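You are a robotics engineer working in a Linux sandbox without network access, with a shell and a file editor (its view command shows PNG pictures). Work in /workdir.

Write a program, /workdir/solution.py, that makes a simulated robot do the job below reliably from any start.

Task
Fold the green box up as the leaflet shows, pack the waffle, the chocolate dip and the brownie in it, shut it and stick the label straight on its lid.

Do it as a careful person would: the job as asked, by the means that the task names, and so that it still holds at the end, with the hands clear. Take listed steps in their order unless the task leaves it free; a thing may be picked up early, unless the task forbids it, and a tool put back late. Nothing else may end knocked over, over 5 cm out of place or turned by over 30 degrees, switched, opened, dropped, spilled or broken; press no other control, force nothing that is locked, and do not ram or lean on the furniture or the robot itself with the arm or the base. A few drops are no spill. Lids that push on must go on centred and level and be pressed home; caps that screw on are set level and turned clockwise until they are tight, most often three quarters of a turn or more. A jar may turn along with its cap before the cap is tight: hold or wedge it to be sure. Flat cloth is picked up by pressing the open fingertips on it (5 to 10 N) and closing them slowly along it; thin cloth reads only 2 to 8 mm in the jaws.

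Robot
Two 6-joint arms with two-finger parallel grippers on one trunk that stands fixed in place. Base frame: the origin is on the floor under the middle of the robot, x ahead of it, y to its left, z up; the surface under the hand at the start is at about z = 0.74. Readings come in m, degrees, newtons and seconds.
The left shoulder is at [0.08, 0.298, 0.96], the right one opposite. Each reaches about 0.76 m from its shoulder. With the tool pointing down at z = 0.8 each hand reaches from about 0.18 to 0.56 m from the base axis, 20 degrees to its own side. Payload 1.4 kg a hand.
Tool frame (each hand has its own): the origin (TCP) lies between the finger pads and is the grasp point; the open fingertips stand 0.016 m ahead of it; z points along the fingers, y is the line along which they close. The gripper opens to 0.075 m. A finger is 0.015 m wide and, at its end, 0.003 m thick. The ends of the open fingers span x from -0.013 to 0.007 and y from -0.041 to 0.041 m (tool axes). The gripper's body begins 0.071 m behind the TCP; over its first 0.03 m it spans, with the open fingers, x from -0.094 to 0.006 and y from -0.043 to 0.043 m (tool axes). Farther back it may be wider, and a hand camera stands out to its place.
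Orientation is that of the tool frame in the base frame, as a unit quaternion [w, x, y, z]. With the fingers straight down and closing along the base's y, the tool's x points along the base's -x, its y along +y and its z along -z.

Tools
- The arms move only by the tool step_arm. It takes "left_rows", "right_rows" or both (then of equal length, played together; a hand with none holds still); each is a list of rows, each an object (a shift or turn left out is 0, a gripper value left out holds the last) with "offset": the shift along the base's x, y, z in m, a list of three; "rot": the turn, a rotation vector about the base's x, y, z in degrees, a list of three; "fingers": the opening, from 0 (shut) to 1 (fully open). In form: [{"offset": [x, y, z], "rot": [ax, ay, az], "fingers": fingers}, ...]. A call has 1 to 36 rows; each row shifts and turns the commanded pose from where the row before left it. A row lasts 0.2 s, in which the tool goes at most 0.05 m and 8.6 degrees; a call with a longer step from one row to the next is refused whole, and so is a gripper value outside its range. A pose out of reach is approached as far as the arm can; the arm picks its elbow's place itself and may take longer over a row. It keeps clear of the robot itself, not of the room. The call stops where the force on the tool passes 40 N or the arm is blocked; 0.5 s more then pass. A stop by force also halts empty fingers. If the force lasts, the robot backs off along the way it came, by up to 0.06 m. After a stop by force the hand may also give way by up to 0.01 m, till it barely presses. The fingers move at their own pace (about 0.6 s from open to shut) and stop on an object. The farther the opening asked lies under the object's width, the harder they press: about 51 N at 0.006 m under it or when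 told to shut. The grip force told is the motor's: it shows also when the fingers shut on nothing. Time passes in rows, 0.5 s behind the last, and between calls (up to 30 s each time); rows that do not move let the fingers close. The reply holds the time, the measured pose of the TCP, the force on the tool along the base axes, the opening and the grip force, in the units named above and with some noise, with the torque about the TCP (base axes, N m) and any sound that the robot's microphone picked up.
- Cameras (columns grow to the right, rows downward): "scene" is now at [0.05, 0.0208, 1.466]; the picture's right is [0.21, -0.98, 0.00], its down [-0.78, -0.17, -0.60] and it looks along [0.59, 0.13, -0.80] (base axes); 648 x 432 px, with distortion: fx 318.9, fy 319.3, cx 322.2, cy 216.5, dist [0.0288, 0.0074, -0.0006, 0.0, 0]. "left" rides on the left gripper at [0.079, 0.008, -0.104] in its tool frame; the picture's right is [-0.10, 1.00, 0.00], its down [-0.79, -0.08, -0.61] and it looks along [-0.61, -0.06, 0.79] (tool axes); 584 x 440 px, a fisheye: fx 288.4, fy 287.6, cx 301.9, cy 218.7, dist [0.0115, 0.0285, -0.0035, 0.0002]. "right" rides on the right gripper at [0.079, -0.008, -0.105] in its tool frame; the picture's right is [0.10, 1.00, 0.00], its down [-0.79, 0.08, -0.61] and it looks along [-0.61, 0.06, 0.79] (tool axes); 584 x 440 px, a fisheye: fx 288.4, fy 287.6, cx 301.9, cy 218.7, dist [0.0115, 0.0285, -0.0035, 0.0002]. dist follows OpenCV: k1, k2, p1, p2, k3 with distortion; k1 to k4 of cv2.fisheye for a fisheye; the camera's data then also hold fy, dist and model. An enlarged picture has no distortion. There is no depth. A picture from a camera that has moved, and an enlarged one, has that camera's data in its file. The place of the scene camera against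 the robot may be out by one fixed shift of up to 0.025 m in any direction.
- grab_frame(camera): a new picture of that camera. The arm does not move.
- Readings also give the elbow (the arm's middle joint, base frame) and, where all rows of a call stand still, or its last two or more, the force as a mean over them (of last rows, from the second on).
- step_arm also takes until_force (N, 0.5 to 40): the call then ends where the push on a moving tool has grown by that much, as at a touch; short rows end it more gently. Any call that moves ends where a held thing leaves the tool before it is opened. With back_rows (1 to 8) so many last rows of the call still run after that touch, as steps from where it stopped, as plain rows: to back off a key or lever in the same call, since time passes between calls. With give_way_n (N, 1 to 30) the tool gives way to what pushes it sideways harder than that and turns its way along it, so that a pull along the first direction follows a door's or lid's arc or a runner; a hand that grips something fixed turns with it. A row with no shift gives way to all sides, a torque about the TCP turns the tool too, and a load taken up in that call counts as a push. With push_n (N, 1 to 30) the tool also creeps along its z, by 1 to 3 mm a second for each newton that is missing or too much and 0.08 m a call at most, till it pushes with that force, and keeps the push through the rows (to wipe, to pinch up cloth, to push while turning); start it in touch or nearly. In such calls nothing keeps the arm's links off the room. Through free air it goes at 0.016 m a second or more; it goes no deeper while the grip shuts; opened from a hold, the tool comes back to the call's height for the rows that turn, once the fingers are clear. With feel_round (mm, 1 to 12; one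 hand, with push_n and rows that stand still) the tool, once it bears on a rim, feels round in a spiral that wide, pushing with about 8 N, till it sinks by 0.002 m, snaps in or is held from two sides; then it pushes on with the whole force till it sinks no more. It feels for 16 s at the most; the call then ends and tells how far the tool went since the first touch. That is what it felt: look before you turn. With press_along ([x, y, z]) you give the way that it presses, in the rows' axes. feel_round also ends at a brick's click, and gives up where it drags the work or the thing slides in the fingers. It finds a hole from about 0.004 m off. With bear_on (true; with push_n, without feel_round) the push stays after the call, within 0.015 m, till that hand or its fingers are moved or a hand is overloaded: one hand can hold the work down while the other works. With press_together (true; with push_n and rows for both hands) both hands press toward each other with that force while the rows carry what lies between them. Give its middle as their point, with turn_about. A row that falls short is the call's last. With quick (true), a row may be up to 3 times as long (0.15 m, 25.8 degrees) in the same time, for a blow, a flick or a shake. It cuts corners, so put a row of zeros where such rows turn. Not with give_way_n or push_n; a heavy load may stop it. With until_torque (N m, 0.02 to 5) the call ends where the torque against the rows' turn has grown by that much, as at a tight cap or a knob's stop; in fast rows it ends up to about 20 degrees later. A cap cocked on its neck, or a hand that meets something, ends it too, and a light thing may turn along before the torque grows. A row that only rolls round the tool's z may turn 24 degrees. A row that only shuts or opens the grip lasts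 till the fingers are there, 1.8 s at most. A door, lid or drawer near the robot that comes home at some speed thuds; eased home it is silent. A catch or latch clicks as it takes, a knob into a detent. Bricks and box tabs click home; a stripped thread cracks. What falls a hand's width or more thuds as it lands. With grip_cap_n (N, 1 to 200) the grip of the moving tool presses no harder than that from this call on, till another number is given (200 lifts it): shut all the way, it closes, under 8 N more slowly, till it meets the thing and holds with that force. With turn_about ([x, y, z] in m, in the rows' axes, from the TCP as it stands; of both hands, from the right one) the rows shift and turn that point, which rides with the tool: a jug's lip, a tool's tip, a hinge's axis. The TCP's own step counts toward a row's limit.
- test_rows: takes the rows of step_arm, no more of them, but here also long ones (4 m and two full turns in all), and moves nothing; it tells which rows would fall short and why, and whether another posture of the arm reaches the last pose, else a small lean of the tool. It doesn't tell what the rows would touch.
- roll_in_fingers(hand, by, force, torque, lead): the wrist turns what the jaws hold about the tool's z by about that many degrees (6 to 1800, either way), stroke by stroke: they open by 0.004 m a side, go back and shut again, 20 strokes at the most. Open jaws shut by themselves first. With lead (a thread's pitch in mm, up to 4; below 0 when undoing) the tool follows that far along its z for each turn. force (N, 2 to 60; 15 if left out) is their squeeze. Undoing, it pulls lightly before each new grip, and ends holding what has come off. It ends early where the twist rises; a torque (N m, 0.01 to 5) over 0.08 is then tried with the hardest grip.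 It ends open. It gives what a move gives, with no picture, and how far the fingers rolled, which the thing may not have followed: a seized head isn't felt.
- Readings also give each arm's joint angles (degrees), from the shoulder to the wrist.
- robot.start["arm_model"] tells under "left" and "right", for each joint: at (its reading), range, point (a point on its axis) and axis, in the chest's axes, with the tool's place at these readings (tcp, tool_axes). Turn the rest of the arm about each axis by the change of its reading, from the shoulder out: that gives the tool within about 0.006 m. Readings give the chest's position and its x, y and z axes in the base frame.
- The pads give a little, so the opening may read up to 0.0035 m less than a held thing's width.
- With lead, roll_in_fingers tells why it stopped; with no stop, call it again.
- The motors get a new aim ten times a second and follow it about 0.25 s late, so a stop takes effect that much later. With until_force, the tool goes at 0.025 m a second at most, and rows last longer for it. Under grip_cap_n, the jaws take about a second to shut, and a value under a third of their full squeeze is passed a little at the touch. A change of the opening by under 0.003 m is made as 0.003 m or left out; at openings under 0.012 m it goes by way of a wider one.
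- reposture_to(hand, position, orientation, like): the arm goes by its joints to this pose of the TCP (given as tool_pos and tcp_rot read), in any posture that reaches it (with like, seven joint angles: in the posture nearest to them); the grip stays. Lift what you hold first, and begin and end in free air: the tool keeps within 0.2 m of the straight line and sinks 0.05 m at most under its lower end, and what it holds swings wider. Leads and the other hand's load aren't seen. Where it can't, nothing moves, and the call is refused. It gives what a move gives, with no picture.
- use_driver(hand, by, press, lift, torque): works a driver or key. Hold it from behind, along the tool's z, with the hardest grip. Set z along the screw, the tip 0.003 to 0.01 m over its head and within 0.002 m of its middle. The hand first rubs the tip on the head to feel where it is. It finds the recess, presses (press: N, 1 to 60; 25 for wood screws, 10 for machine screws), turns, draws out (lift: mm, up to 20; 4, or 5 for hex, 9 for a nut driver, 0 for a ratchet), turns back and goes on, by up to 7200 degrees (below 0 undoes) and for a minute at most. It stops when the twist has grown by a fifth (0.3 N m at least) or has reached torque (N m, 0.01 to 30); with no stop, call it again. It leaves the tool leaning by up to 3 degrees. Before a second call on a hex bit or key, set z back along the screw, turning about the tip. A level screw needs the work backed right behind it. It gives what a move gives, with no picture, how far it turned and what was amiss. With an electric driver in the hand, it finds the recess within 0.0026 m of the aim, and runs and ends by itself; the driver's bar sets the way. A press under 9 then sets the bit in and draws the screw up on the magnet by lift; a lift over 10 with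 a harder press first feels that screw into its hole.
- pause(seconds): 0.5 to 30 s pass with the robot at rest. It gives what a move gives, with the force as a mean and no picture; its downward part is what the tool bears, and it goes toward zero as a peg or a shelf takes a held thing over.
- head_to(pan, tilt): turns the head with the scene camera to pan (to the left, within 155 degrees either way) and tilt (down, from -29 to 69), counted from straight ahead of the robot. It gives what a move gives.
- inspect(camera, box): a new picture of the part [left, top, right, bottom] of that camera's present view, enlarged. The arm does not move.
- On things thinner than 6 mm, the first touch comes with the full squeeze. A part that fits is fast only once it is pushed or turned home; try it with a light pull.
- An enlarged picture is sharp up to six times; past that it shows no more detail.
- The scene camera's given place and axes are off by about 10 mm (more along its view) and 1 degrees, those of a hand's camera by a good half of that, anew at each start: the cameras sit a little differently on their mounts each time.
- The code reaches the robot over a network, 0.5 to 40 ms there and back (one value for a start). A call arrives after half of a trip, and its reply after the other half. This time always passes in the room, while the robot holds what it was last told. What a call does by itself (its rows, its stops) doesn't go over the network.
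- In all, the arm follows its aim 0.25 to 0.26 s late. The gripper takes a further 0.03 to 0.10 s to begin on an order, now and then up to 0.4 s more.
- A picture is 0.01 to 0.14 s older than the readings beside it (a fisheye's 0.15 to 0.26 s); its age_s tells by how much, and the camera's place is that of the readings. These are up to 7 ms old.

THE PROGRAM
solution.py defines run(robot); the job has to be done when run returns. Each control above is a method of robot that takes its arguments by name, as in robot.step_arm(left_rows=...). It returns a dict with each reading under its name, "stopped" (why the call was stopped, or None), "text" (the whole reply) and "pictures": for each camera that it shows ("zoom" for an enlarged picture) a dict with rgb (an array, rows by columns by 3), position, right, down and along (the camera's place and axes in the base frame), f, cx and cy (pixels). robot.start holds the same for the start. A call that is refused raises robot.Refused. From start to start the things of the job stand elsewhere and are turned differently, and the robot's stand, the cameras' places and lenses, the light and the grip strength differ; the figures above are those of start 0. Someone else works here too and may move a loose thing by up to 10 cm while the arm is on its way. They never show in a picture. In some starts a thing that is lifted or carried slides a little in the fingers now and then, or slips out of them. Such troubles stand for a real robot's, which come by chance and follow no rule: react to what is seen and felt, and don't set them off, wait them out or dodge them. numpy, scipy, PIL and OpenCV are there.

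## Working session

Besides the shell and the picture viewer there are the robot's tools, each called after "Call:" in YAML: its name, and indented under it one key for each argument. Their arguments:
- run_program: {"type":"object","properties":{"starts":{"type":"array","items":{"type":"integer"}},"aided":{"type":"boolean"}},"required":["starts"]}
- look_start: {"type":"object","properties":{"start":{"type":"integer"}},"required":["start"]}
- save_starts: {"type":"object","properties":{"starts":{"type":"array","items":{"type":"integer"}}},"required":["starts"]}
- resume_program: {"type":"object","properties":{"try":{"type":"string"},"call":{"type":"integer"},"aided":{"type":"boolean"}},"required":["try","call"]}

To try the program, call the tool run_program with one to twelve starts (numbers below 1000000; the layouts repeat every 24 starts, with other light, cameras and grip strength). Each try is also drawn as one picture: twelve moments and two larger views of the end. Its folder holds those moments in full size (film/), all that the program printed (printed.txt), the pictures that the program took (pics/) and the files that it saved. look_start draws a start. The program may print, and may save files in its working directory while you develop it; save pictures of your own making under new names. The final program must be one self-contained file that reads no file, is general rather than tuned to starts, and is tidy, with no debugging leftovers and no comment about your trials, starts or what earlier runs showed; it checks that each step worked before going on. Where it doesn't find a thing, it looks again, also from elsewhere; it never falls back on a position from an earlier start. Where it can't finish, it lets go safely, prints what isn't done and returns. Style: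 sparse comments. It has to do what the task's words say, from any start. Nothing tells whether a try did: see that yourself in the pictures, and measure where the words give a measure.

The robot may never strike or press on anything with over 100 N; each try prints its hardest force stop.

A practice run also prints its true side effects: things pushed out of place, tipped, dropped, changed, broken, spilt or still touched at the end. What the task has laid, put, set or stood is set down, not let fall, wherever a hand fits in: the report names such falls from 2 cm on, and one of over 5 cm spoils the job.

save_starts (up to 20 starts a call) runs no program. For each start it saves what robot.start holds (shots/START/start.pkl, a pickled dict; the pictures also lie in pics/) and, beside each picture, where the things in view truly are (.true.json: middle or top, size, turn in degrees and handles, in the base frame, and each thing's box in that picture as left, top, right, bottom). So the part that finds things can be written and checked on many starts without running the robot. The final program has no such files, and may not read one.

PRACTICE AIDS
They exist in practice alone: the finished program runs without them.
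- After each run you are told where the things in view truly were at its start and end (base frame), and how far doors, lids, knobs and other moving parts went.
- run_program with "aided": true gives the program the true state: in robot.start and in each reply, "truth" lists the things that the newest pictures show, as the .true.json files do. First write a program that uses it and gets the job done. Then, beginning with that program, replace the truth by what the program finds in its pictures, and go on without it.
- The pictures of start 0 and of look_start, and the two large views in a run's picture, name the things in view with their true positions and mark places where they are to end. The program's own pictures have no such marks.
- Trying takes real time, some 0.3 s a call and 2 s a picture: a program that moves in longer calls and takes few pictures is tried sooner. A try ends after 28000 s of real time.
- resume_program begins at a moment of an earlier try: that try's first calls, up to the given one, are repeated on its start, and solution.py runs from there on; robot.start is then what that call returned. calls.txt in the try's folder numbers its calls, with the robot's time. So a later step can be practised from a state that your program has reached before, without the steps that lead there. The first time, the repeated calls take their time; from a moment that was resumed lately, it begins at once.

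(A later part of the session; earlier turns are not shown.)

```bash
cd /workdir && cat src/56_food.py src/57_layout.py src/80_main.py
```

```text
# ---------------------------------------------------------------- food
# A thing's frame lies on the table under its middle, with x along its length.

FOOD = {"waffle": mm(120, 56, 18), "chocolate dip": mm(52, 52, 17), "brownie": mm(65, 45, 16)}
FEEDER = mm(120, 118, 75)
GENTLE = 4.0


def grid(xs, ys):
    return np.array([(x, y, 0) for x in xs for y in ys], float)


def patch(size, step=0.012):
    return grid(*(np.linspace(-a / 2, a / 2, int(a / step) + 2) for a in size[:2]))


def distance(F, size, P):
    """How far these points lie outside a thing's footprint."""
    Q = np.abs(apply(inv(F), P)[..., :2]) - size[:2] / 2
    return beyond(Q[..., 0], Q[..., 1])


def grasp(turn, lean, along=0):
    """The hand in a thing's frame: jaws across its width at turn 0, leaning toward the camera's side."""
    low = 3 + 7 * abs(np.sin(np.radians(lean)))
    return pose(R=rz(turn)) @ tool(mm(along + (9 - low) * tan(lean), 0, low), (tan(lean), 0, -1), (-1, 0, 0))


def span(name, G):
    return FOOD[name][int(abs(G[1, 1]) > 0.7)]


class Packer(Slider):
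    def can_take(self, name, F, G):
        """Whether the left hand can go to this grasp with its open fingers clear of the other food."""
        fingers = apply(F @ G, grid((-0.02, 0, 0.008), (-0.043, -0.035, 0.035, 0.043)) + TIP)
        return (all(distance(P, FOOD[other], fingers).min() > 0.003 for other, P in self.food.items() if other != name)
                and self.left.comfort(F @ G)[1] > 2)

    def packing(self, name, F):
        """The grasp for this food, and the hand's pose that sets it down in the box; None if there is none."""
        if name == "waffle":
            tilted = pose(mm(-22, 26, 0)) @ hinge(mm(0, -28, 0), (1, 0, 0), np.radians(14))
            choices = [(grasp(turn, lean), tilted @ grasp(final, lean)) for lean in (0, 8, 16, 24) for turn in (0, 180) for final in (0, 180)]
        elif name == "brownie":
            choices = [(grasp(turn, lean), pose(mm(-32, -25, 0), rz(90)) @ grasp(0, lean)) for lean in (14, 10, 18) for turn in (90, 270)]
        else:
            tilted = pose(mm(44, -25, 0)) @ hinge(mm(-22, 0, 0), (0, -1, 0), np.radians(6)) @ pose(R=rz(90))
            ahead = np.degrees(np.arctan2(F[1, 3] - 0.3, F[0, 3] - 0.06)) - yaw_of(F)
            choices = [(grasp(ahead + turn, lean), tilted @ grasp(0, lean)) for lean in (14, 18) for turn in (0, 30, -30, 60, -60, 90)]
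        return next(((G, T) for G, T in choices if self.can_take(name, F, G) and self.left.comfort(self.packing_place @ T)[1] > 2), None)

    def grasps(self, name):
        """Any grasps that serve to move this food on the table, the best first."""
        turns = range(0, 360, 20) if name == "chocolate dip" else (0, 180, 90, 270) if name == "brownie" else (0, 180)
        leans = (0, 14, -14, 28, -28, 38, -38, 46)
        for along in (0, -20, 20, -40, 40) if name == "waffle" else (0,):
            yield from (G for lean in leans for turn in turns for G in [grasp(turn, lean, along)] if self.can_take(name, self.food[name], G))

    def free_places(self, name, taken):
        """Places on the table for this food that are clear of the points `taken`, the nearest first."""
        now, size = self.food[name], FOOD[name]
        others = [apply(F, patch(FOOD[other] + 0.02)) for other, F in self.food.items() if other != name]
        taken = np.concatenate([taken] + others)
        places = [pose([x, y, TABLE], rz(yaw_of(now) + turn)) for turn in range(-90, 91, 30)
                  for x in np.arange(self.table_front + 0.04, 0.6, 0.02) for y in np.arange(0.15, self.table_left - 0.03, 0.02)]
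        for F in sorted(places, key=lambda F: gap(F, now) @ np.array([1, 0.001]) + 0.5 * abs(F[0, 3] - 0.42)):
            x, y, _ = apply(F, patch(size, 1)).T
            if x.min() > self.table_front + 0.015 and y.max() < self.table_left - 0.025 and distance(F, size, taken).min() > 0.012:
                yield F

    def take_up(self, name, G):
        """Looks again from just above, then grips gently; False if the food isn't in the jaws."""
        arm = self.left
        self.approach(arm, raised(self.food[name] @ G, 0.04), 1.0, tolerance=None)
        before = self.food[name]
        if not self.look_closely(name) or gap(before, self.food[name])[0] > 0.015 or not self.can_take(name, self.food[name], G):
            return False
        T = self.food[name] @ G
        self.go({arm: raised(T, 0.026)}, tolerance=0.002)
        self.go({arm: T}, step=0.005, tolerance=0.0015)
        self.grip(arm, 0.0, grip_cap_n=GENTLE)
        self.trace("gripped " + name, arm)
        if abs(arm.width - span(name, G) + 0.002) < 0.008:
            return self.go({arm: raised(arm.goal, 0.03)}, step=0.01)
        self.grip(arm, 1.0)
        return False

    def set_down(self, T, clear, opening):
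        """Carries the food to the hand's pose T and lets go; False if it left the jaws on the way."""
        arm, width = self.left, self.left.width
        path = arm.route([lifted(arm.goal, clear), lifted(T, clear)])
        held = self.play({arm: path}) and arm.width > width - 0.008
        if held:
            self.settle([arm], 0.002)
            held = self.go({arm: raised(T, 0.022)}, step=0.012, tolerance=0.002) and self.go({arm: T}, step=0.004, tolerance=0.0015)
        self.trace("set down", arm)
        self.grip(arm, min(1.0, (width + opening) / OPEN))
        return held

    def move_aside(self, name, taken):
        """Moves food to a free place, if possible one from which it can be packed."""
        grasps = list(islice(self.grasps(name), 6))
        if not grasps:
            return self.pull_in(name, taken)
        places = ((F, G) for F in self.free_places(name, taken) for G in grasps if self.can_take(name, F, G))
        first = next(places, None)
        if first is None:
            raise Trouble("there is no free place for the %s" % name)
        F, G = next((found for found in chain([first], islice(places, 400)) if self.packing(name, found[0])), first)
        if self.take_up(name, G) and self.set_down(F @ G, 0.04, 0.02):
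            self.food[name] = F
        self.go({self.left: raised(self.left.goal, 0.05)}, step=0.012)

    def pull_in(self, name, taken):
        """Draws food that is too far off for a grasp toward the robot, with a fingertip lightly on its top."""
        arm, size = self.left, FOOD[name]
        shoulder = np.r_[arm.chain.points[0, :2], TABLE + size[2]]

        def touch():
            spots = apply(self.food[name], patch(np.maximum(size - [0.045, 0.036, 0], 0.002), 1) + [0, 0, size[2]])
            spot = min(spots, key=lambda p: np.linalg.norm(p - shoulder))
            out = unit(spot - shoulder)
            poses = [tool(spot, out * tan(lean) - [0, 0, 1], -out) @ pose(mm(-6, 0, 0)) for lean in range(20, 55, 2)]
            return next((T for T in poses if arm.comfort(T)[1] > 2), poses[-1]), spot

        T, spot = touch()
        way = np.array([0.5, max(spot[1], self.B[1, 3] + 0.27), spot[2]]) - spot
        lane = np.concatenate([apply(shifted(self.food[name], k * way), patch(size + 0.03)) for k in np.linspace(0, 1.2, 9)])
        for other, F in self.food.items():
            if other != name and distance(F, FOOD[other], lane).min() < 0 and next(self.grasps(other), None) is not None:
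                return self.move_aside(other, np.r_[taken, lane])
        self.approach(arm, raised(T, 0.03), 0.0, clear=0.06, tolerance=None)
        if self.look_closely(name):
            T, _ = touch()
            self.go({arm: raised(T, 0.008)}, step=0.008, tolerance=0.002)
            self.go({arm: T}, step=0.003, loads={arm: [0, 0, -2]})
            self.trace("touch", arm)
            self.go({arm: shifted(T, 0.1 * way)}, step=0.006, loads={arm: 1.5 * unit(way) - [0, 0, 2]})
            self.go({arm: shifted(T, way)}, step=0.01)
            self.trace("pulled", arm)
        self.go({arm: raised(arm.T, 0.05)}, step=0.012, loads={arm: np.zeros(3)})

    def pack(self, name):
        arm = self.left
        G, T = self.packing(name, self.food[name])
        if not self.take_up(name, G):
            return
        T = self.B @ T
        if self.set_down(T, 0.095, 0.008):
            if name == "waffle":
                self.play({arm: [shifted(T, self.force(0, -0.002, 0.004))] * 2})
                self.grip(arm, (FOOD[name][1] - 0.006) / OPEN)
                self.trace("pushed", arm)
                self.grip(arm, (FOOD[name][1] + 0.004) / OPEN)
        self.go({arm: [shifted(arm.goal, -d * T[:3, 2]) for d in (0.025, 0.1)]}, step=0.012)
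# ---------------------------------------------------------------- making room

BLANK = np.r_[EDGE_POINT[EDGE_OPEN][::2], grid(np.arange(-0.2, 0.21, 0.04), (-0.03, 0.01, 0.04)),
              grid(np.arange(-0.12, 0.13, 0.04), np.arange(-0.1, 0.23, 0.04))]


def elbow_room(side, wide):
    """Where the fingers work beside the flat blank, in the box frame."""
    return np.r_[grid(side * np.arange(0.24, 0.245 + wide + 0.005, 0.005), np.arange(-0.015, 0.08, 0.015)),
                 grid(side * np.arange(0.15, 0.165 + wide, 0.01), np.arange(-0.15, 0.17, 0.02))]


class Arranger(Packer):
    def choose_place(self):
        """Where the box is folded: lid away from the robot, and far enough from the feeder."""
        x = max(0.422, self.table_front + 0.07)
        for y in np.arange(0.05, 0.22, 0.005):
            self.place = pose([x, y, TABLE + CARD], rz(-90))
            if (distance(self.feeder, FEEDER, apply(self.place, elbow_room(1, 0.048))).min() > 0
                    and distance(self.feeder, FEEDER, apply(self.place, BLANK)).min() > 0.02):
                break
        self.packing_place = self.place

    def slide_route(self):
        """Poses that take the blank to its place: to a spot with room, round, and on."""
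        start, goal = (np.r_[apply(T, HUB)[:2], yaw_of(T)] for T in (self.B, self.place))
        turn = wrap(goal[2] - start[2])
        now = apply(self.B, BLANK)
        room = min(0.02, distance(self.feeder, FEEDER, now).min() - 0.002)
        farthest = max(now[:, 0].max(), apply(self.place, BLANK)[:, 0].max()) + 0.012
        best = np.inf, None
        for by in (turn, turn - 360 * np.sign(turn))[:1 + (abs(turn) > 100)]:
            end = np.r_[goal[:2], start[2] + by]
            routes = [[start, end]] + [[start, (x, y, start[2] + early * by), (x, y, end[2]), end] for early in (0, 0.3)
                                       for x in goal[0] + np.array([-0.03, 0, 0.03]) for y in np.arange(-0.04, 0.22, 0.025)]
            for route in routes:
                stops = [pose([x, y, TABLE + CARD], rz(yaw)) @ pose(-HUB) for a, b in zip(route, route[1:])
                         for x, y, yaw in np.linspace(a, b, int(np.linalg.norm(np.subtract(b, a) * [50, 50, 0.15])) + 2)[1:]]
                swept = np.array([apply(T, BLANK) for T in stops])
                cost = (len(stops) + 4000 * max(0, room - distance(self.feeder, FEEDER, swept).min())
                        + 3000 * max(0, swept[..., 0].max() - farthest) + 100 * swept[..., 1].max())
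                if cost < best[0]:
                    best = cost, stops
        return best[1]

    def needed(self, route):
        return np.concatenate([apply(T, BLANK) for T in route] + [apply(self.place, elbow_room(-1, 0.022))])

    def arrange(self):
        """Clears the food out of the blank's way and slides the blank to its place."""
        for _ in range(30):
            route = self.slide_route()
            taken = self.needed(route)
            blocking = [name for name, F in self.food.items() if distance(F, FOOD[name], taken).min() < 0.005]
            d, a = gap(self.B, self.place)
            if blocking:
                taken = np.r_[taken, apply(self.B, BLANK)]
                self.move_aside(max(blocking, key=lambda name: self.food[name][1, 3]), taken)
                self.park([self.left])
                self.survey()
            elif d > 0.009 or a > 3:
                turned = np.cumsum([gap(A, B)[1] for A, B in zip([self.B] + route, route)])
                self.drag([T for T, by in zip(route, turned) if by <= turned[-1] / (turned[-1] // 62 + 1) + 3])
                self.look_flat()
            else:
                return
        raise Trouble("the flat box can't be brought to a place for folding")
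# ---------------------------------------------------------------- the whole job

class Job(Labeller):
    def until(self, step, arm, crease, low, high=360, tries=4):
        """Repeats a step till this crease is seen between these angles."""
        for self.attempt in range(tries):
            if low < self.angles[crease] < high:
                return
            step(arm)
            self.park([arm])
            self.look(crease)
        if not low < self.angles[crease] < high:
            raise Trouble("the box's %s panel stays at %.0f degrees" % (crease, self.angles[crease]))

    def fold_left(self):
        L, R = self.arms
        self.hold(R, (-0.55, 0, -1))
        self.look()
        self.until(self.crease_back_ear, L, "bearL", 83)
        self.until(self.lift_front_ear, L, "fearL", 9)
        self.until(self.lift_front_wall, L, "front", 15, tries=2)
        self.until(self.flatten_front_ear, L, "fearL", -90, 12)
        self.mark("wall20")
        self.until(self.overbend_front_wall, L, "front", 78)
        self.until(self.crease_front_ear, L, "fearL", 84)
        self.until(self.lift_side, L, "outerL", 25)
        self.let_go(R)
        self.park([R])

    def fold_right(self):
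        L, R = self.arms
        self.hold(L, (0.3, 0.65, -1), 23, 17)
        self.look()
        self.until(self.crease_back_ear, R, "bearR", 83)
        self.until(self.crease_front_ear, R, "fearR", 84)
        self.until(self.lift_side, R, "outerR", 25)
        self.until(self.right_front_wall, R, "front", 84)

    def lock_sides(self):
        L, R = self.arms
        self.raise_back_wall(R)
        self.go({L: L.goal @ pose([0, 0, -0.12])})
        self.park([L])
        self.look("back")
        if self.angles["back"] < 80:
            raise Trouble("the back wall is not up")
        self.mark("free")
        self.roll_side(L)
        if self.clicks < 2:
            raise Trouble("the left side is not locked")
        self.release(R, 0.25, 0.07)
        self.park([R])
        self.look()
        self.mark("left")
        self.roll_side(R)
        if self.clicks < 2:
            raise Trouble("the right side is not locked")
        self.release(R)
        self.release(L)
        self.park()
        self.look()

    def pack_food(self):
        self.packing_place = self.B
        for name in FOOD:
            for _ in range(7):
                self.survey()
                if name not in self.food:
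                    break
                if self.packing(name, self.food[name]):
                    self.pack(name)
                else:
                    self.move_aside(name, apply(self.B, patch(mm(330, 200))))
                self.park([self.left])
            else:
                raise Trouble("the %s is not in the box" % name)

    def fold_wing(self, arm):
        if self.angles["wing" + "LR"[arm.side > 0]] < 40:
            self.swing_wing(arm)
            self.park([arm])
            self.look("wing" + "LR"[arm.side > 0])
        self.squeeze_wing(arm)

    def fold_wings(self):
        L, R = self.arms
        self.hold_side(L)
        self.turn_box(L, pose([max(0.425, self.place[0, 3]), 0.02, TABLE + CARD], rz(-90)))
        self.bear({L: [0, 0, -16]})
        self.look()
        self.until(self.fold_wing, R, "wingR", 84)
        self.release(L)
        self.park([L])
        self.look()
        self.hold_side(R)
        self.look()
        self.until(self.fold_wing, L, "wingL", 84)

    def shut_lid(self):
        L, R = self.arms
        self.swing_tuck(L)
        self.release(R)
        self.clasp_lid(R)
        self.park([L])
        self.lower_lid(R)
        self.park([R])
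        self.look("lid")
        self.until(self.press_lid, R, "lid", 88, tries=2)

    def stick_label(self):
        self.park()
        self.survey()
        arm, style = self.label_plan()
        note("label plan", arm.hand, style)
        if not self.peel_label(arm, style):
            raise Trouble("the label was not picked up")
        self.lay_label(arm, style)
        self.park()
        self.survey()
        self.rub_label()
        self.park()
        self.look()

    def work(self):
        for step in (self.calibrate, self.survey, self.choose_place, self.arrange, self.fold_left, self.fold_right,
                     self.lock_sides, self.pack_food, self.fold_wings, self.shut_lid, self.stick_label):
            step()
            self.mark(step.__name__)
```

```bash
cd /workdir && cat src/60_fold.py src/70_lid.py
```

```text
# ---------------------------------------------------------------- folding

class Folder(Arranger):
    """Moves that fold the box. Places are in mm in the box frame; s is -1 on the left and 1 on the right."""

    def at(self, tip, along, camera=(0, -1, 0), finger=None, width=OPEN):
        """Tool pose; with `finger` (a direction), the tip of the finger on that side goes to `tip`."""
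        T = tool(mm(*tip), along, camera)
        if finger is not None:
            T = T @ pose([0, -width / 2 * np.sign(T[:3, 1] @ finger), 0])
        return self.B @ T

    def on_panel(self, name, angles, tip, along, camera):
        return panel_poses(self.B, angles)[name] @ tool(mm(*tip), along, camera)

    def turning(self, T, point, axis, torque):
        """The force at the fingertips that puts this torque on a crease."""
        axis = self.force(*axis)
        lever = apply(T, TIP) - apply(self.B, mm(*point))
        lever -= axis * (lever @ axis)
        return torque * np.cross(axis, lever) / (lever @ lever)

    def hold(self, arm, along, u=30, v=20, newtons=18):
        T = self.at((arm.side * u, v, 0), along)
        self.approach(arm, raised(T, 0.007), 0.0, tolerance=None)
        self.go({arm: T}, step=0.003)
        self.bear({arm: [0, 0, -newtons]})

    def let_go(self, arm, up=0.11):
        self.bear({arm: np.zeros(3)}, 3)
        self.go({arm: raised(arm.goal, up)})

    def edge_stroke(self, arm, crease, v, length, angle, last, reach, firm):
        """Catches a side flap's edge with one pad and swings the flap up about its crease.

        Up to the angle `firm` only friction lifts the edge, so the pad keeps pressing inward."""
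        s, holder = arm.side, self.other(arm)
        hold = holder.load.copy()
        harder = min(self.attempt, 2)

        def pad(x, z):
            lean = 7 if length < 100 else np.interp(x, [110, 135], [7, 1])
            return arm.eased(self.at((s * (crease + x), v, z), (-s * tan(lean), 0, -1), finger=(s, 0, 0)), self.B[:3, 0])

        def push(points, newtons, step, down=0):
            inward = self.force(-s * newtons, 0, 0)
            self.go({arm: [pad(*p) for p in points]}, step=step,
                    loads={arm: inward - [0, 0, down], holder: hold - 0.45 * inward})

        x, z = polar(angle, length)
        if z < 16:
            newtons, z = 7 + harder, max(0, z - 8)
            self.approach(arm, pad(x + 10, 5), 1.0, tolerance=0.005)
            push([(x + 9, -2), (x + 6, -3)], 0, 0.003, 3.5 + 0.7 * harder)
            push([(x + 2, -3), (x - 2, -3)], newtons, 0.003, 3.5 + 0.7 * harder)
            push([(x - 2, 7 + z), polar(15, length - 2)], newtons, 0.003)
            push([polar(a, length - 4) for a in np.linspace(20, firm, 3)], newtons * (0.85 if last > 60 else 0.4), 0.005)
        else:
            self.approach(arm, pad(x + 14, max(3, z - 18)), 1.0, tolerance=0.005)
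            push([(x - 4, max(3, z - 18))], 3, 0.004)
        ahead = [a for a in np.linspace(firm + 6, last, int(last - firm) // 10 + 1) if a > angle]
        push([polar(a, reach) for a in ahead[:2]], 0, 0.006)
        push([polar(a, reach) for a in ahead[1:]], 0, 0.008)
        return pad

    def crease_back_ear(self, arm):
        name = "bear" + "LR"[arm.side > 0]
        pad = self.edge_stroke(arm, 100, 84, 56.3, self.angles[name], 175, 42, 36)
        self.bear({arm: [0, 0, -6]})
        self.trace("flat", arm)
        self.go({arm: [pad(*polar(a, r)) for a, r in ((160, 44), (130, 46), (100, 50), (80, 60), (80, 90))]},
                step=0.015, loads={arm: np.zeros(3)})

    def lift_front_ear(self, arm):
        pad = self.edge_stroke(arm, 100, -90, 56.3, self.angles["fear" + "LR"[arm.side > 0]], 47, 45, 28)
        self.go({arm: [pad(62, 25), pad(66, 60)]}, step=0.012)

    def lift_front_wall(self, arm):
        """Takes the raised ear as a handle, bends the front wall up by it and lays the ear flat again."""
        s, name = arm.side, "fear" + "LR"[arm.side > 0]

        def pinch(wall):
            return self.on_panel(name, {"front": wall, name: 55}, (s * 126, -92, -0.8), (-s, tan(11), 0), (0, -1, 0))

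        T = pinch(0)
        lower = apply(inv(self.B), apply(T, TIP) - 0.015 * T[:3, 1] * np.sign(T[2, 1])) * 1000

        def under(x, z):
            return shifted(T, self.force(s * (100 + x) - lower[0], 0, z - lower[2]) / 1000)

        self.approach(arm, under(68, 5), 0.4, tolerance=0.003)
        self.go({arm: [under(50, 5), under(40, 8), T]}, step=0.006)
        self.grip(arm, 0.0)
        self.go({arm: [pinch(a) for a in (10, 20, 30, 40, 50, 56, 45, 35, 25)]}, turn=4)
        self.grip(arm, 0.4)
        self.go({arm: arm.goal @ pose([0, 0, -0.045])})

    def flatten_front_ear(self, arm):
        s, name = arm.side, "fear" + "LR"[arm.side > 0]
        wall = self.angles["front"] - 4

        def tip(w):
            p = apply(panel_poses(np.eye(4), {"front": wall, name: w})[name], mm(s * 146, -100, 1)) * 1000
            return self.at(p, (-s * 0.25, 0, -1))

        self.approach(arm, tip(45), 0.0, tolerance=None)
        self.go({arm: [tip(w) for w in (30, 15, 0, -8, -8, 15, 45)]}, step=0.005)

    def overbend_front_wall(self, arm):
        s = arm.side

        def tip(x, z, lean):
            return self.at((s * 40, -61.6 - x, z), (0, tan(lean), -1), (s, 0, 0))

        def arc(angles, radius, lean, torque):
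            path = [tip(*polar(a, radius), lean) for a in angles]
            self.go({arm: path}, step=0.008, loads={arm: self.turning(path[-1], (0, -61.6, 0), (-1, 0, 0), torque)})

        first = self.angles["front"]
        x, z = polar(first, 67.7)
        self.approach(arm, tip(x + 20, max(6, z - 22), 25), 0.0, tolerance=0.004)
        self.go({arm: tip(x - 3, max(6, z - 22), 25)}, step=0.006)
        for angles in ((20, 35), (50, 65), (80, 95), (110, 125)):
            if angles[0] > first - 5:
                arc(angles, 54, 24, 0.3 if angles[0] > 1.6 * first else 0.08)
        arc((135, 145), 56, 15, 0.4)
        for torque in (0.9, 1.15, 1.35, 1.55):
            arc((163,), 56, 15, torque)
            _, y, z = apply(inv(self.B) @ arm.T, TIP) - mm(0, -61.6, 0)
            self.trace("flat", arm)
            if np.degrees(np.arctan2(z, y)) < 18.5 or np.linalg.norm(arm.force) > 33:
                break
        self.go({arm: [tip(*polar(a, 54), 15) for a in (155, 140)]}, step=0.01, loads={arm: np.zeros(3)})
        self.go({arm: [tip(*polar(a, 54), 15) for a in (120, 100, 85)] + [tip(25, 60, 10), tip(25, 100, 10)]}, step=0.015)

    def crease_front_ear(self, arm):
        """Sweeps the upright ear round with a fingertip, low down so that the wall isn't pushed over."""
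        s, wall = arm.side, min(self.angles["front"], 86) - 4

        def tip(w, up=0, off=4):
            (c, n), roll = polar(w, 1), np.interp(w, [10, 90], [70, 50])
            front, out = np.interp(w, [0, 40, 100, 150], [0.6, 0.45, 0, -0.3]), np.interp(w, [0, 60, 120, 170], [0, 0.25, 0.3, 0.2])
            ahead, inward = polar(roll, 1)
            z = 11 + up + max(0, 35 * n * np.cos(np.radians(wall)))
            return self.at((s * (100 + 35 * c + off * n), -61.6 + 35 * n - off * c, z), (-s * out, front, -1),
                           (-s * inward, -ahead, -front * ahead - out * inward))

        first = self.angles["fear" + "LR"[s > 0]] - 8
        self.approach(arm, tip(first, off=15), 0.0, tolerance=0.004)
        for last, newtons in ((30, 1), (90, 1.3), (150, 2.2), (180, 2.5)):
            if last > first:
                c, n = polar(last, newtons)
                self.go({arm: [tip(w) for w in np.linspace(first, last, int(last - first) // 10 + 2)]}, step=0.01,
                        loads={arm: self.force(-s * n, c, 0)})
                first = last
        self.trace("flat", arm)
        self.go({arm: [tip(w, up) for w, up in ((160, 0), (140, 15), (115, 35), (95, 55), (80, 85))]}, step=0.015,
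                loads={arm: np.zeros(3)})

    def lift_side(self, arm):
        pad = self.edge_stroke(arm, 103.3, 0, 139.2, self.angles["outer" + "LR"[arm.side > 0]], 98, 122, 29)
        self.trace("up", arm)
        self.go({arm: [pad(*polar(a, r)) for a, r in ((70, 124), (55, 128), (42, 140), (40, 165), (50, 190))]}, step=0.02)

    def raise_back_wall(self, arm):
        """Pinches the back ear's corner lightly, so that it pivots between the pads, and carries it round."""
        s, name, holder = arm.side, "bear" + "LR"[arm.side > 0], self.other(arm)

        def pinch(wall):
            """The ear is turned in a little on the way, so that the fingers pass the front ear."""
            square, turned = (panel_poses(self.B, {"back": wall, name: w})[name] for w in (90, np.interp(wall, [30, 70], [90, 105])))
            T = tool(apply(square, mm(s * 145, 102, -0.8)), self.force(0, tan(np.interp(wall, [0, 90], [12, 46])), -1), self.force(0, -1, 0))
            return turned @ inv(square) @ arm.eased(T, self.B[:3, 0]) @ pose(mm(-1, 0, 8))

        self.approach(arm, pinch(0), 0.4, tolerance=0.002)
        self.grip(arm, 0.0, grip_cap_n=24)
        torque = 0.6
        for wall in (15, 30, 45, 60, 75, 90):
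            pull = self.turning(pinch(wall), (0, 61.6, 0), (1, 0, 0), torque)
            self.go({arm: [pinch(wall - 7), pinch(wall)]}, step=0.005, loads={arm: pull, holder: [*(-0.7 * pull[:2]), -24]})
            torque = np.clip(torque + 6 * arm.lag @ unit(pull), 0.3, 1.1)
        self.play({arm: [arm.T] * 4}, loads={arm: [0, 0, -18], holder: np.zeros(3)})

    def right_front_wall(self, arm):
        def tip(v):
            return self.at((arm.side * 65, v, 45), (-arm.side * 0.2, tan(25), -1))

        self.approach(arm, tip(-90 - 60 * np.cos(np.radians(self.angles["front"]))), 0.0, tolerance=None)
        self.go({arm: tip(-68)}, step=0.006, loads={arm: self.force(0, 2, 0)})
        self.trace("righted", arm)
        self.go({arm: [tip(-85), raised(tip(-85), 0.05)]}, step=0.012, loads={arm: np.zeros(3)})

    def roll_side(self, arm):
        """One fingertip pushes the side up and over; the other then backs the outer wall while the jaws close."""
        s, width, self.clicks = arm.side, 0.05, 0

        def tip(a, z, lean=30):
            return self.at((s * a, -5, z), (-s * tan(lean), tan(25), -1), finger=(-s, 0, 0), width=width)

        def push(poses, a, z):
            self.go({arm: poses}, step=0.008, turn=3, loads={arm: self.force(s * a, 0, z)})

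        def about(centre, radius, angle):
            return np.add(centre, polar(angle, radius))

        first = self.angles["outer" + "LR"[s > 0]]
        a, z = about((103.3, 0), 139.2, first)
        self.approach(arm, tip(a + 16, z - 22), width / OPEN, clear=0.16, tolerance=None)
        push([tip(*about((108, 0), 112, w)) for w in np.linspace(first + 5, 90, 6)], -1.5, 0)
        push([tip(*about((104, 68), 43, w)) for w in (105, 120, 135)], -3, -3)
        push([tip(*about((103, 70), 42, w)) for w in (150, 165, 180)], 0, -4)
        push([tip(60, 55, 20), tip(59, 40, 10), tip(64, 25, 0), tip(69, 14, -12)], 0, -2)
        self.grip(arm, 0.0, grip_cap_n=35)
        self.trace("shut", arm)
        self.grip(arm, 0.0, grip_cap_n=10)
        self.go({arm: tip(75, 22, 0)}, step=0.004, turn=3, loads={arm: np.zeros(3)})
        for cap, down in ((10, 14), (16, 24), (22, 30)):
            self.grip(arm, 0.0, grip_cap_n=cap)
            self.bear({arm: [0, 0, -down]})
            self.trace("down %s" % self.clicks, arm)
            if self.clicks >= 2 and down > 20:
                break
        self.play({arm: [arm.T] * 3}, loads={arm: [0, 0, -15]})
        self.grip(arm, 0.0, grip_cap_n=40)

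    def release(self, arm, fingers=0.42, back=0.09):
        """Opens the jaws and draws the hand back along the fingers."""
        self.play({arm: [arm.T] * 3}, loads={arm: np.zeros(3)})
        self.grip(arm, fingers, grip_cap_n=200)
        self.go({arm: arm.goal @ pose([0, 0, -back])})
# ---------------------------------------------------------------- shutting the lid

class Shutter(Folder):
    def spot(self, name, point, **angles):
        """A point of a panel, in the box frame, with some creases at other angles than they are now."""
        return apply(panel_poses(np.eye(4), {**self.angles, **angles})[name], mm(*point)) * 1000

    def hold_side(self, arm):
        T = self.at((arm.side * 99.5, -22, 45), (0, tan(42), -1))
        self.approach(arm, T, 0.42, clear=0.1)
        self.grip(arm, 0.0, grip_cap_n=35)
        self.play({arm: [arm.T] * 4}, loads={arm: [0, 0, -16]})

    def swing_wing(self, arm):
        """Pinches a wing and turns it about its crease, which puts no load on the lid's hinge."""
        s, name = arm.side, "wing" + "LR"[arm.side > 0]

        def pinch(w):
            return self.on_panel(name, {**self.angles, name: w}, (s * 121, 196, -0.8), (-s * tan(55), -1, 0), (s, 0, 0))

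        first = self.angles[name]
        self.approach(arm, pinch(first) @ pose(mm(0, 0, -50)), 0.45, clear=0.19, tolerance=None)
        self.go({arm: pinch(first)}, step=0.012, tolerance=0.002)
        self.grip(arm, 0.0, grip_cap_n=35)
        self.trace("pinched", arm)
        self.go({arm: [pinch(w) for w in np.linspace(first, 105, 8)[1:]]}, turn=5)
        self.trace("swung", arm)
        self.go({arm: [pinch(w) for w in (90, 75, 60)]})
        self.grip(arm, 0.45, grip_cap_n=200)
        self.go({arm: arm.goal @ pose(mm(0, 0, -55))})

    def squeeze_wing(self, arm):
        """One finger pushes the wing past square; the jaws then press it flat on the lid."""
        s, holder, width = arm.side, self.other(arm), 0.068
        hold = holder.load.copy()
        lid = dict(self.angles)

        def jaws(u, ahead=-4):
            return self.on_panel("lid", lid, (s * u, 196, ahead), (-s * tan(55), -1, 0), (s, 0, 0))

        self.approach(arm, jaws(150), width / OPEN, clear=0.19, tolerance=0.002)
        for u, newtons in ((105, 1.5), (68, 2.5)):
            push = self.force(-s * newtons, 0, 0)
            self.go({arm: jaws(u)}, step=0.008, loads={arm: push, holder: hold - 0.5 * push})
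        self.trace("past", arm)
        self.go({arm: jaws(66, 4)}, step=0.004, loads={arm: np.zeros(3), holder: hold})
        self.grip(arm, 0.012 / OPEN, grip_cap_n=200)
        self.trace("squeezed", arm)
        self.grip(arm, 1.0)
        self.go({arm: [jaws(66, 32), jaws(150, 32)]}, step=0.012)

    def turn_box(self, arm, goal):
        """Slides the box to `goal` by the wall that this hand holds."""
        held = inv(self.B) @ arm.T
        self.play({arm: [arm.T] * 2}, loads={arm: [0, 0, -3]})
        self.go({arm: [B @ held for B in line(self.B, goal, 0.012, 5)]}, tolerance=0.003)
        self.B = arm.T @ inv(held)

    def swing_tuck(self, arm):
        def pinch(w):
            return self.on_panel("tuck", {**self.angles, "tuck": w}, (arm.side * 50, 286, -0.8), (-arm.side * tan(50), -1, 0), (arm.side, 0, 0))

        first = self.angles["tuck"]
        self.approach(arm, pinch(first) @ pose(mm(0, 0, -55)), 0.45, clear=0.2, tolerance=None)
        self.go({arm: pinch(first)}, step=0.012, tolerance=0.002)
        self.grip(arm, 0.0, grip_cap_n=35)
        self.trace("pinched", arm)
        self.go({arm: [pinch(w) for w in np.linspace(first, 83, 8)[1:]]}, turn=5, loads={arm: self.force(0, 1, -2)})
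        self.bear({arm: self.force(0, -0.5, -3)}, 2)
        self.trace("swung", arm)

    def astride(self, arm, lid, depth, roll, width, off=0):
        """Jaws across the lid's end, the rear fingertip on the lid; roll tips the hand back from the lid's plane."""
        s = arm.side
        hand = rx(-roll) @ np.array([[-s * tan(35), -1, 0], [s, 0, 0]]).T
        T = self.on_panel("lid", {**self.angles, "lid": lid}, (s * 20, 249.1 - depth, -CARD * 1000 - off), *hand.T)
        return T @ pose([0, width / 2 * np.sign(T[:3, 1] @ self.force(0, -1, -0.5)), 0])

    def clasp_lid(self, arm):
        """Takes the bent tuck flap over from the other hand and squeezes it against the lid."""
        other, width = self.other(arm), 0.053
        lid = np.degrees((61.6 - 37 - 1000 * apply(inv(self.B) @ other.T, TIP)[1]) / 119.4)
        self.approach(arm, self.astride(arm, lid, -15, 0, width, 7), width / OPEN, clear=0.25, tolerance=0.002)
        self.go({arm: self.astride(arm, lid, -3, 0, width, 7)}, step=0.004)
        self.go({arm: self.astride(arm, lid, 4, 0, width, 6)}, step=0.004, loads={arm: [0, 0, -4], other: np.zeros(3)})
        self.grip(other, 0.4, grip_cap_n=200)
        self.go({other: other.goal @ pose(mm(0, 0, -45))})
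        self.trace("handed", arm)
        self.go({arm: self.astride(arm, lid, 15, 0, width)}, step=0.004, loads={arm: [0, 0, -2]})
        for width in (0.045, 0.036):
            self.play({arm: [self.astride(arm, lid, 15, 0, width)] * 2}, width / OPEN)
        self.trace("clasped", arm)

    def lower_lid(self, arm):
        """Swings the clasped lid down, then rolls the hand over the rear fingertip so that the flap opens inside the box."""
        width = 0.036
        for lid, newtons in ((15, 3.5), (30, 4), (45, 2.5), (66, 2)):
            self.go({arm: self.astride(arm, lid, 15, 0, width)}, turn=4, loads={arm: [0, 0, -newtons]})
            self.trace("lid %d" % lid, arm)
        for lid, roll, wider, newtons in ((69, 20, 0.04, 3), (72, 42, 0.046, 4), (77, 70, 0.05, 5), (88, 88, 0.04, 7)):
            path = line(arm.goal, self.astride(arm, lid, 20, roll, wider), 0.005, 4)
            self.play({arm: path}, np.linspace(width, wider, len(path) + 1)[1:] / OPEN, {arm: [0, 0, -newtons]})
            width = wider
            self.trace("roll %d" % lid, arm)
        self.let_go(arm, 0.06)

    def press_lid(self, arm):
        def tip(lid):
            return self.at(self.spot("lid", (arm.side * 30, 228, -1.6), lid=lid, back=90), (-arm.side * 0.3, 0.15, -1))

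        first = min(self.angles["lid"], 88)
        self.approach(arm, raised(tip(first), 0.008), 0.0, clear=0.16, tolerance=0.002)
        self.go({arm: [tip(lid) for lid in np.linspace(first, 91, 4)]}, step=0.005, loads={arm: [0, 0, -2]})
        self.bear({arm: [0, 0, -12]})
        self.trace("pressed", arm)
        self.let_go(arm, 0.06)
```

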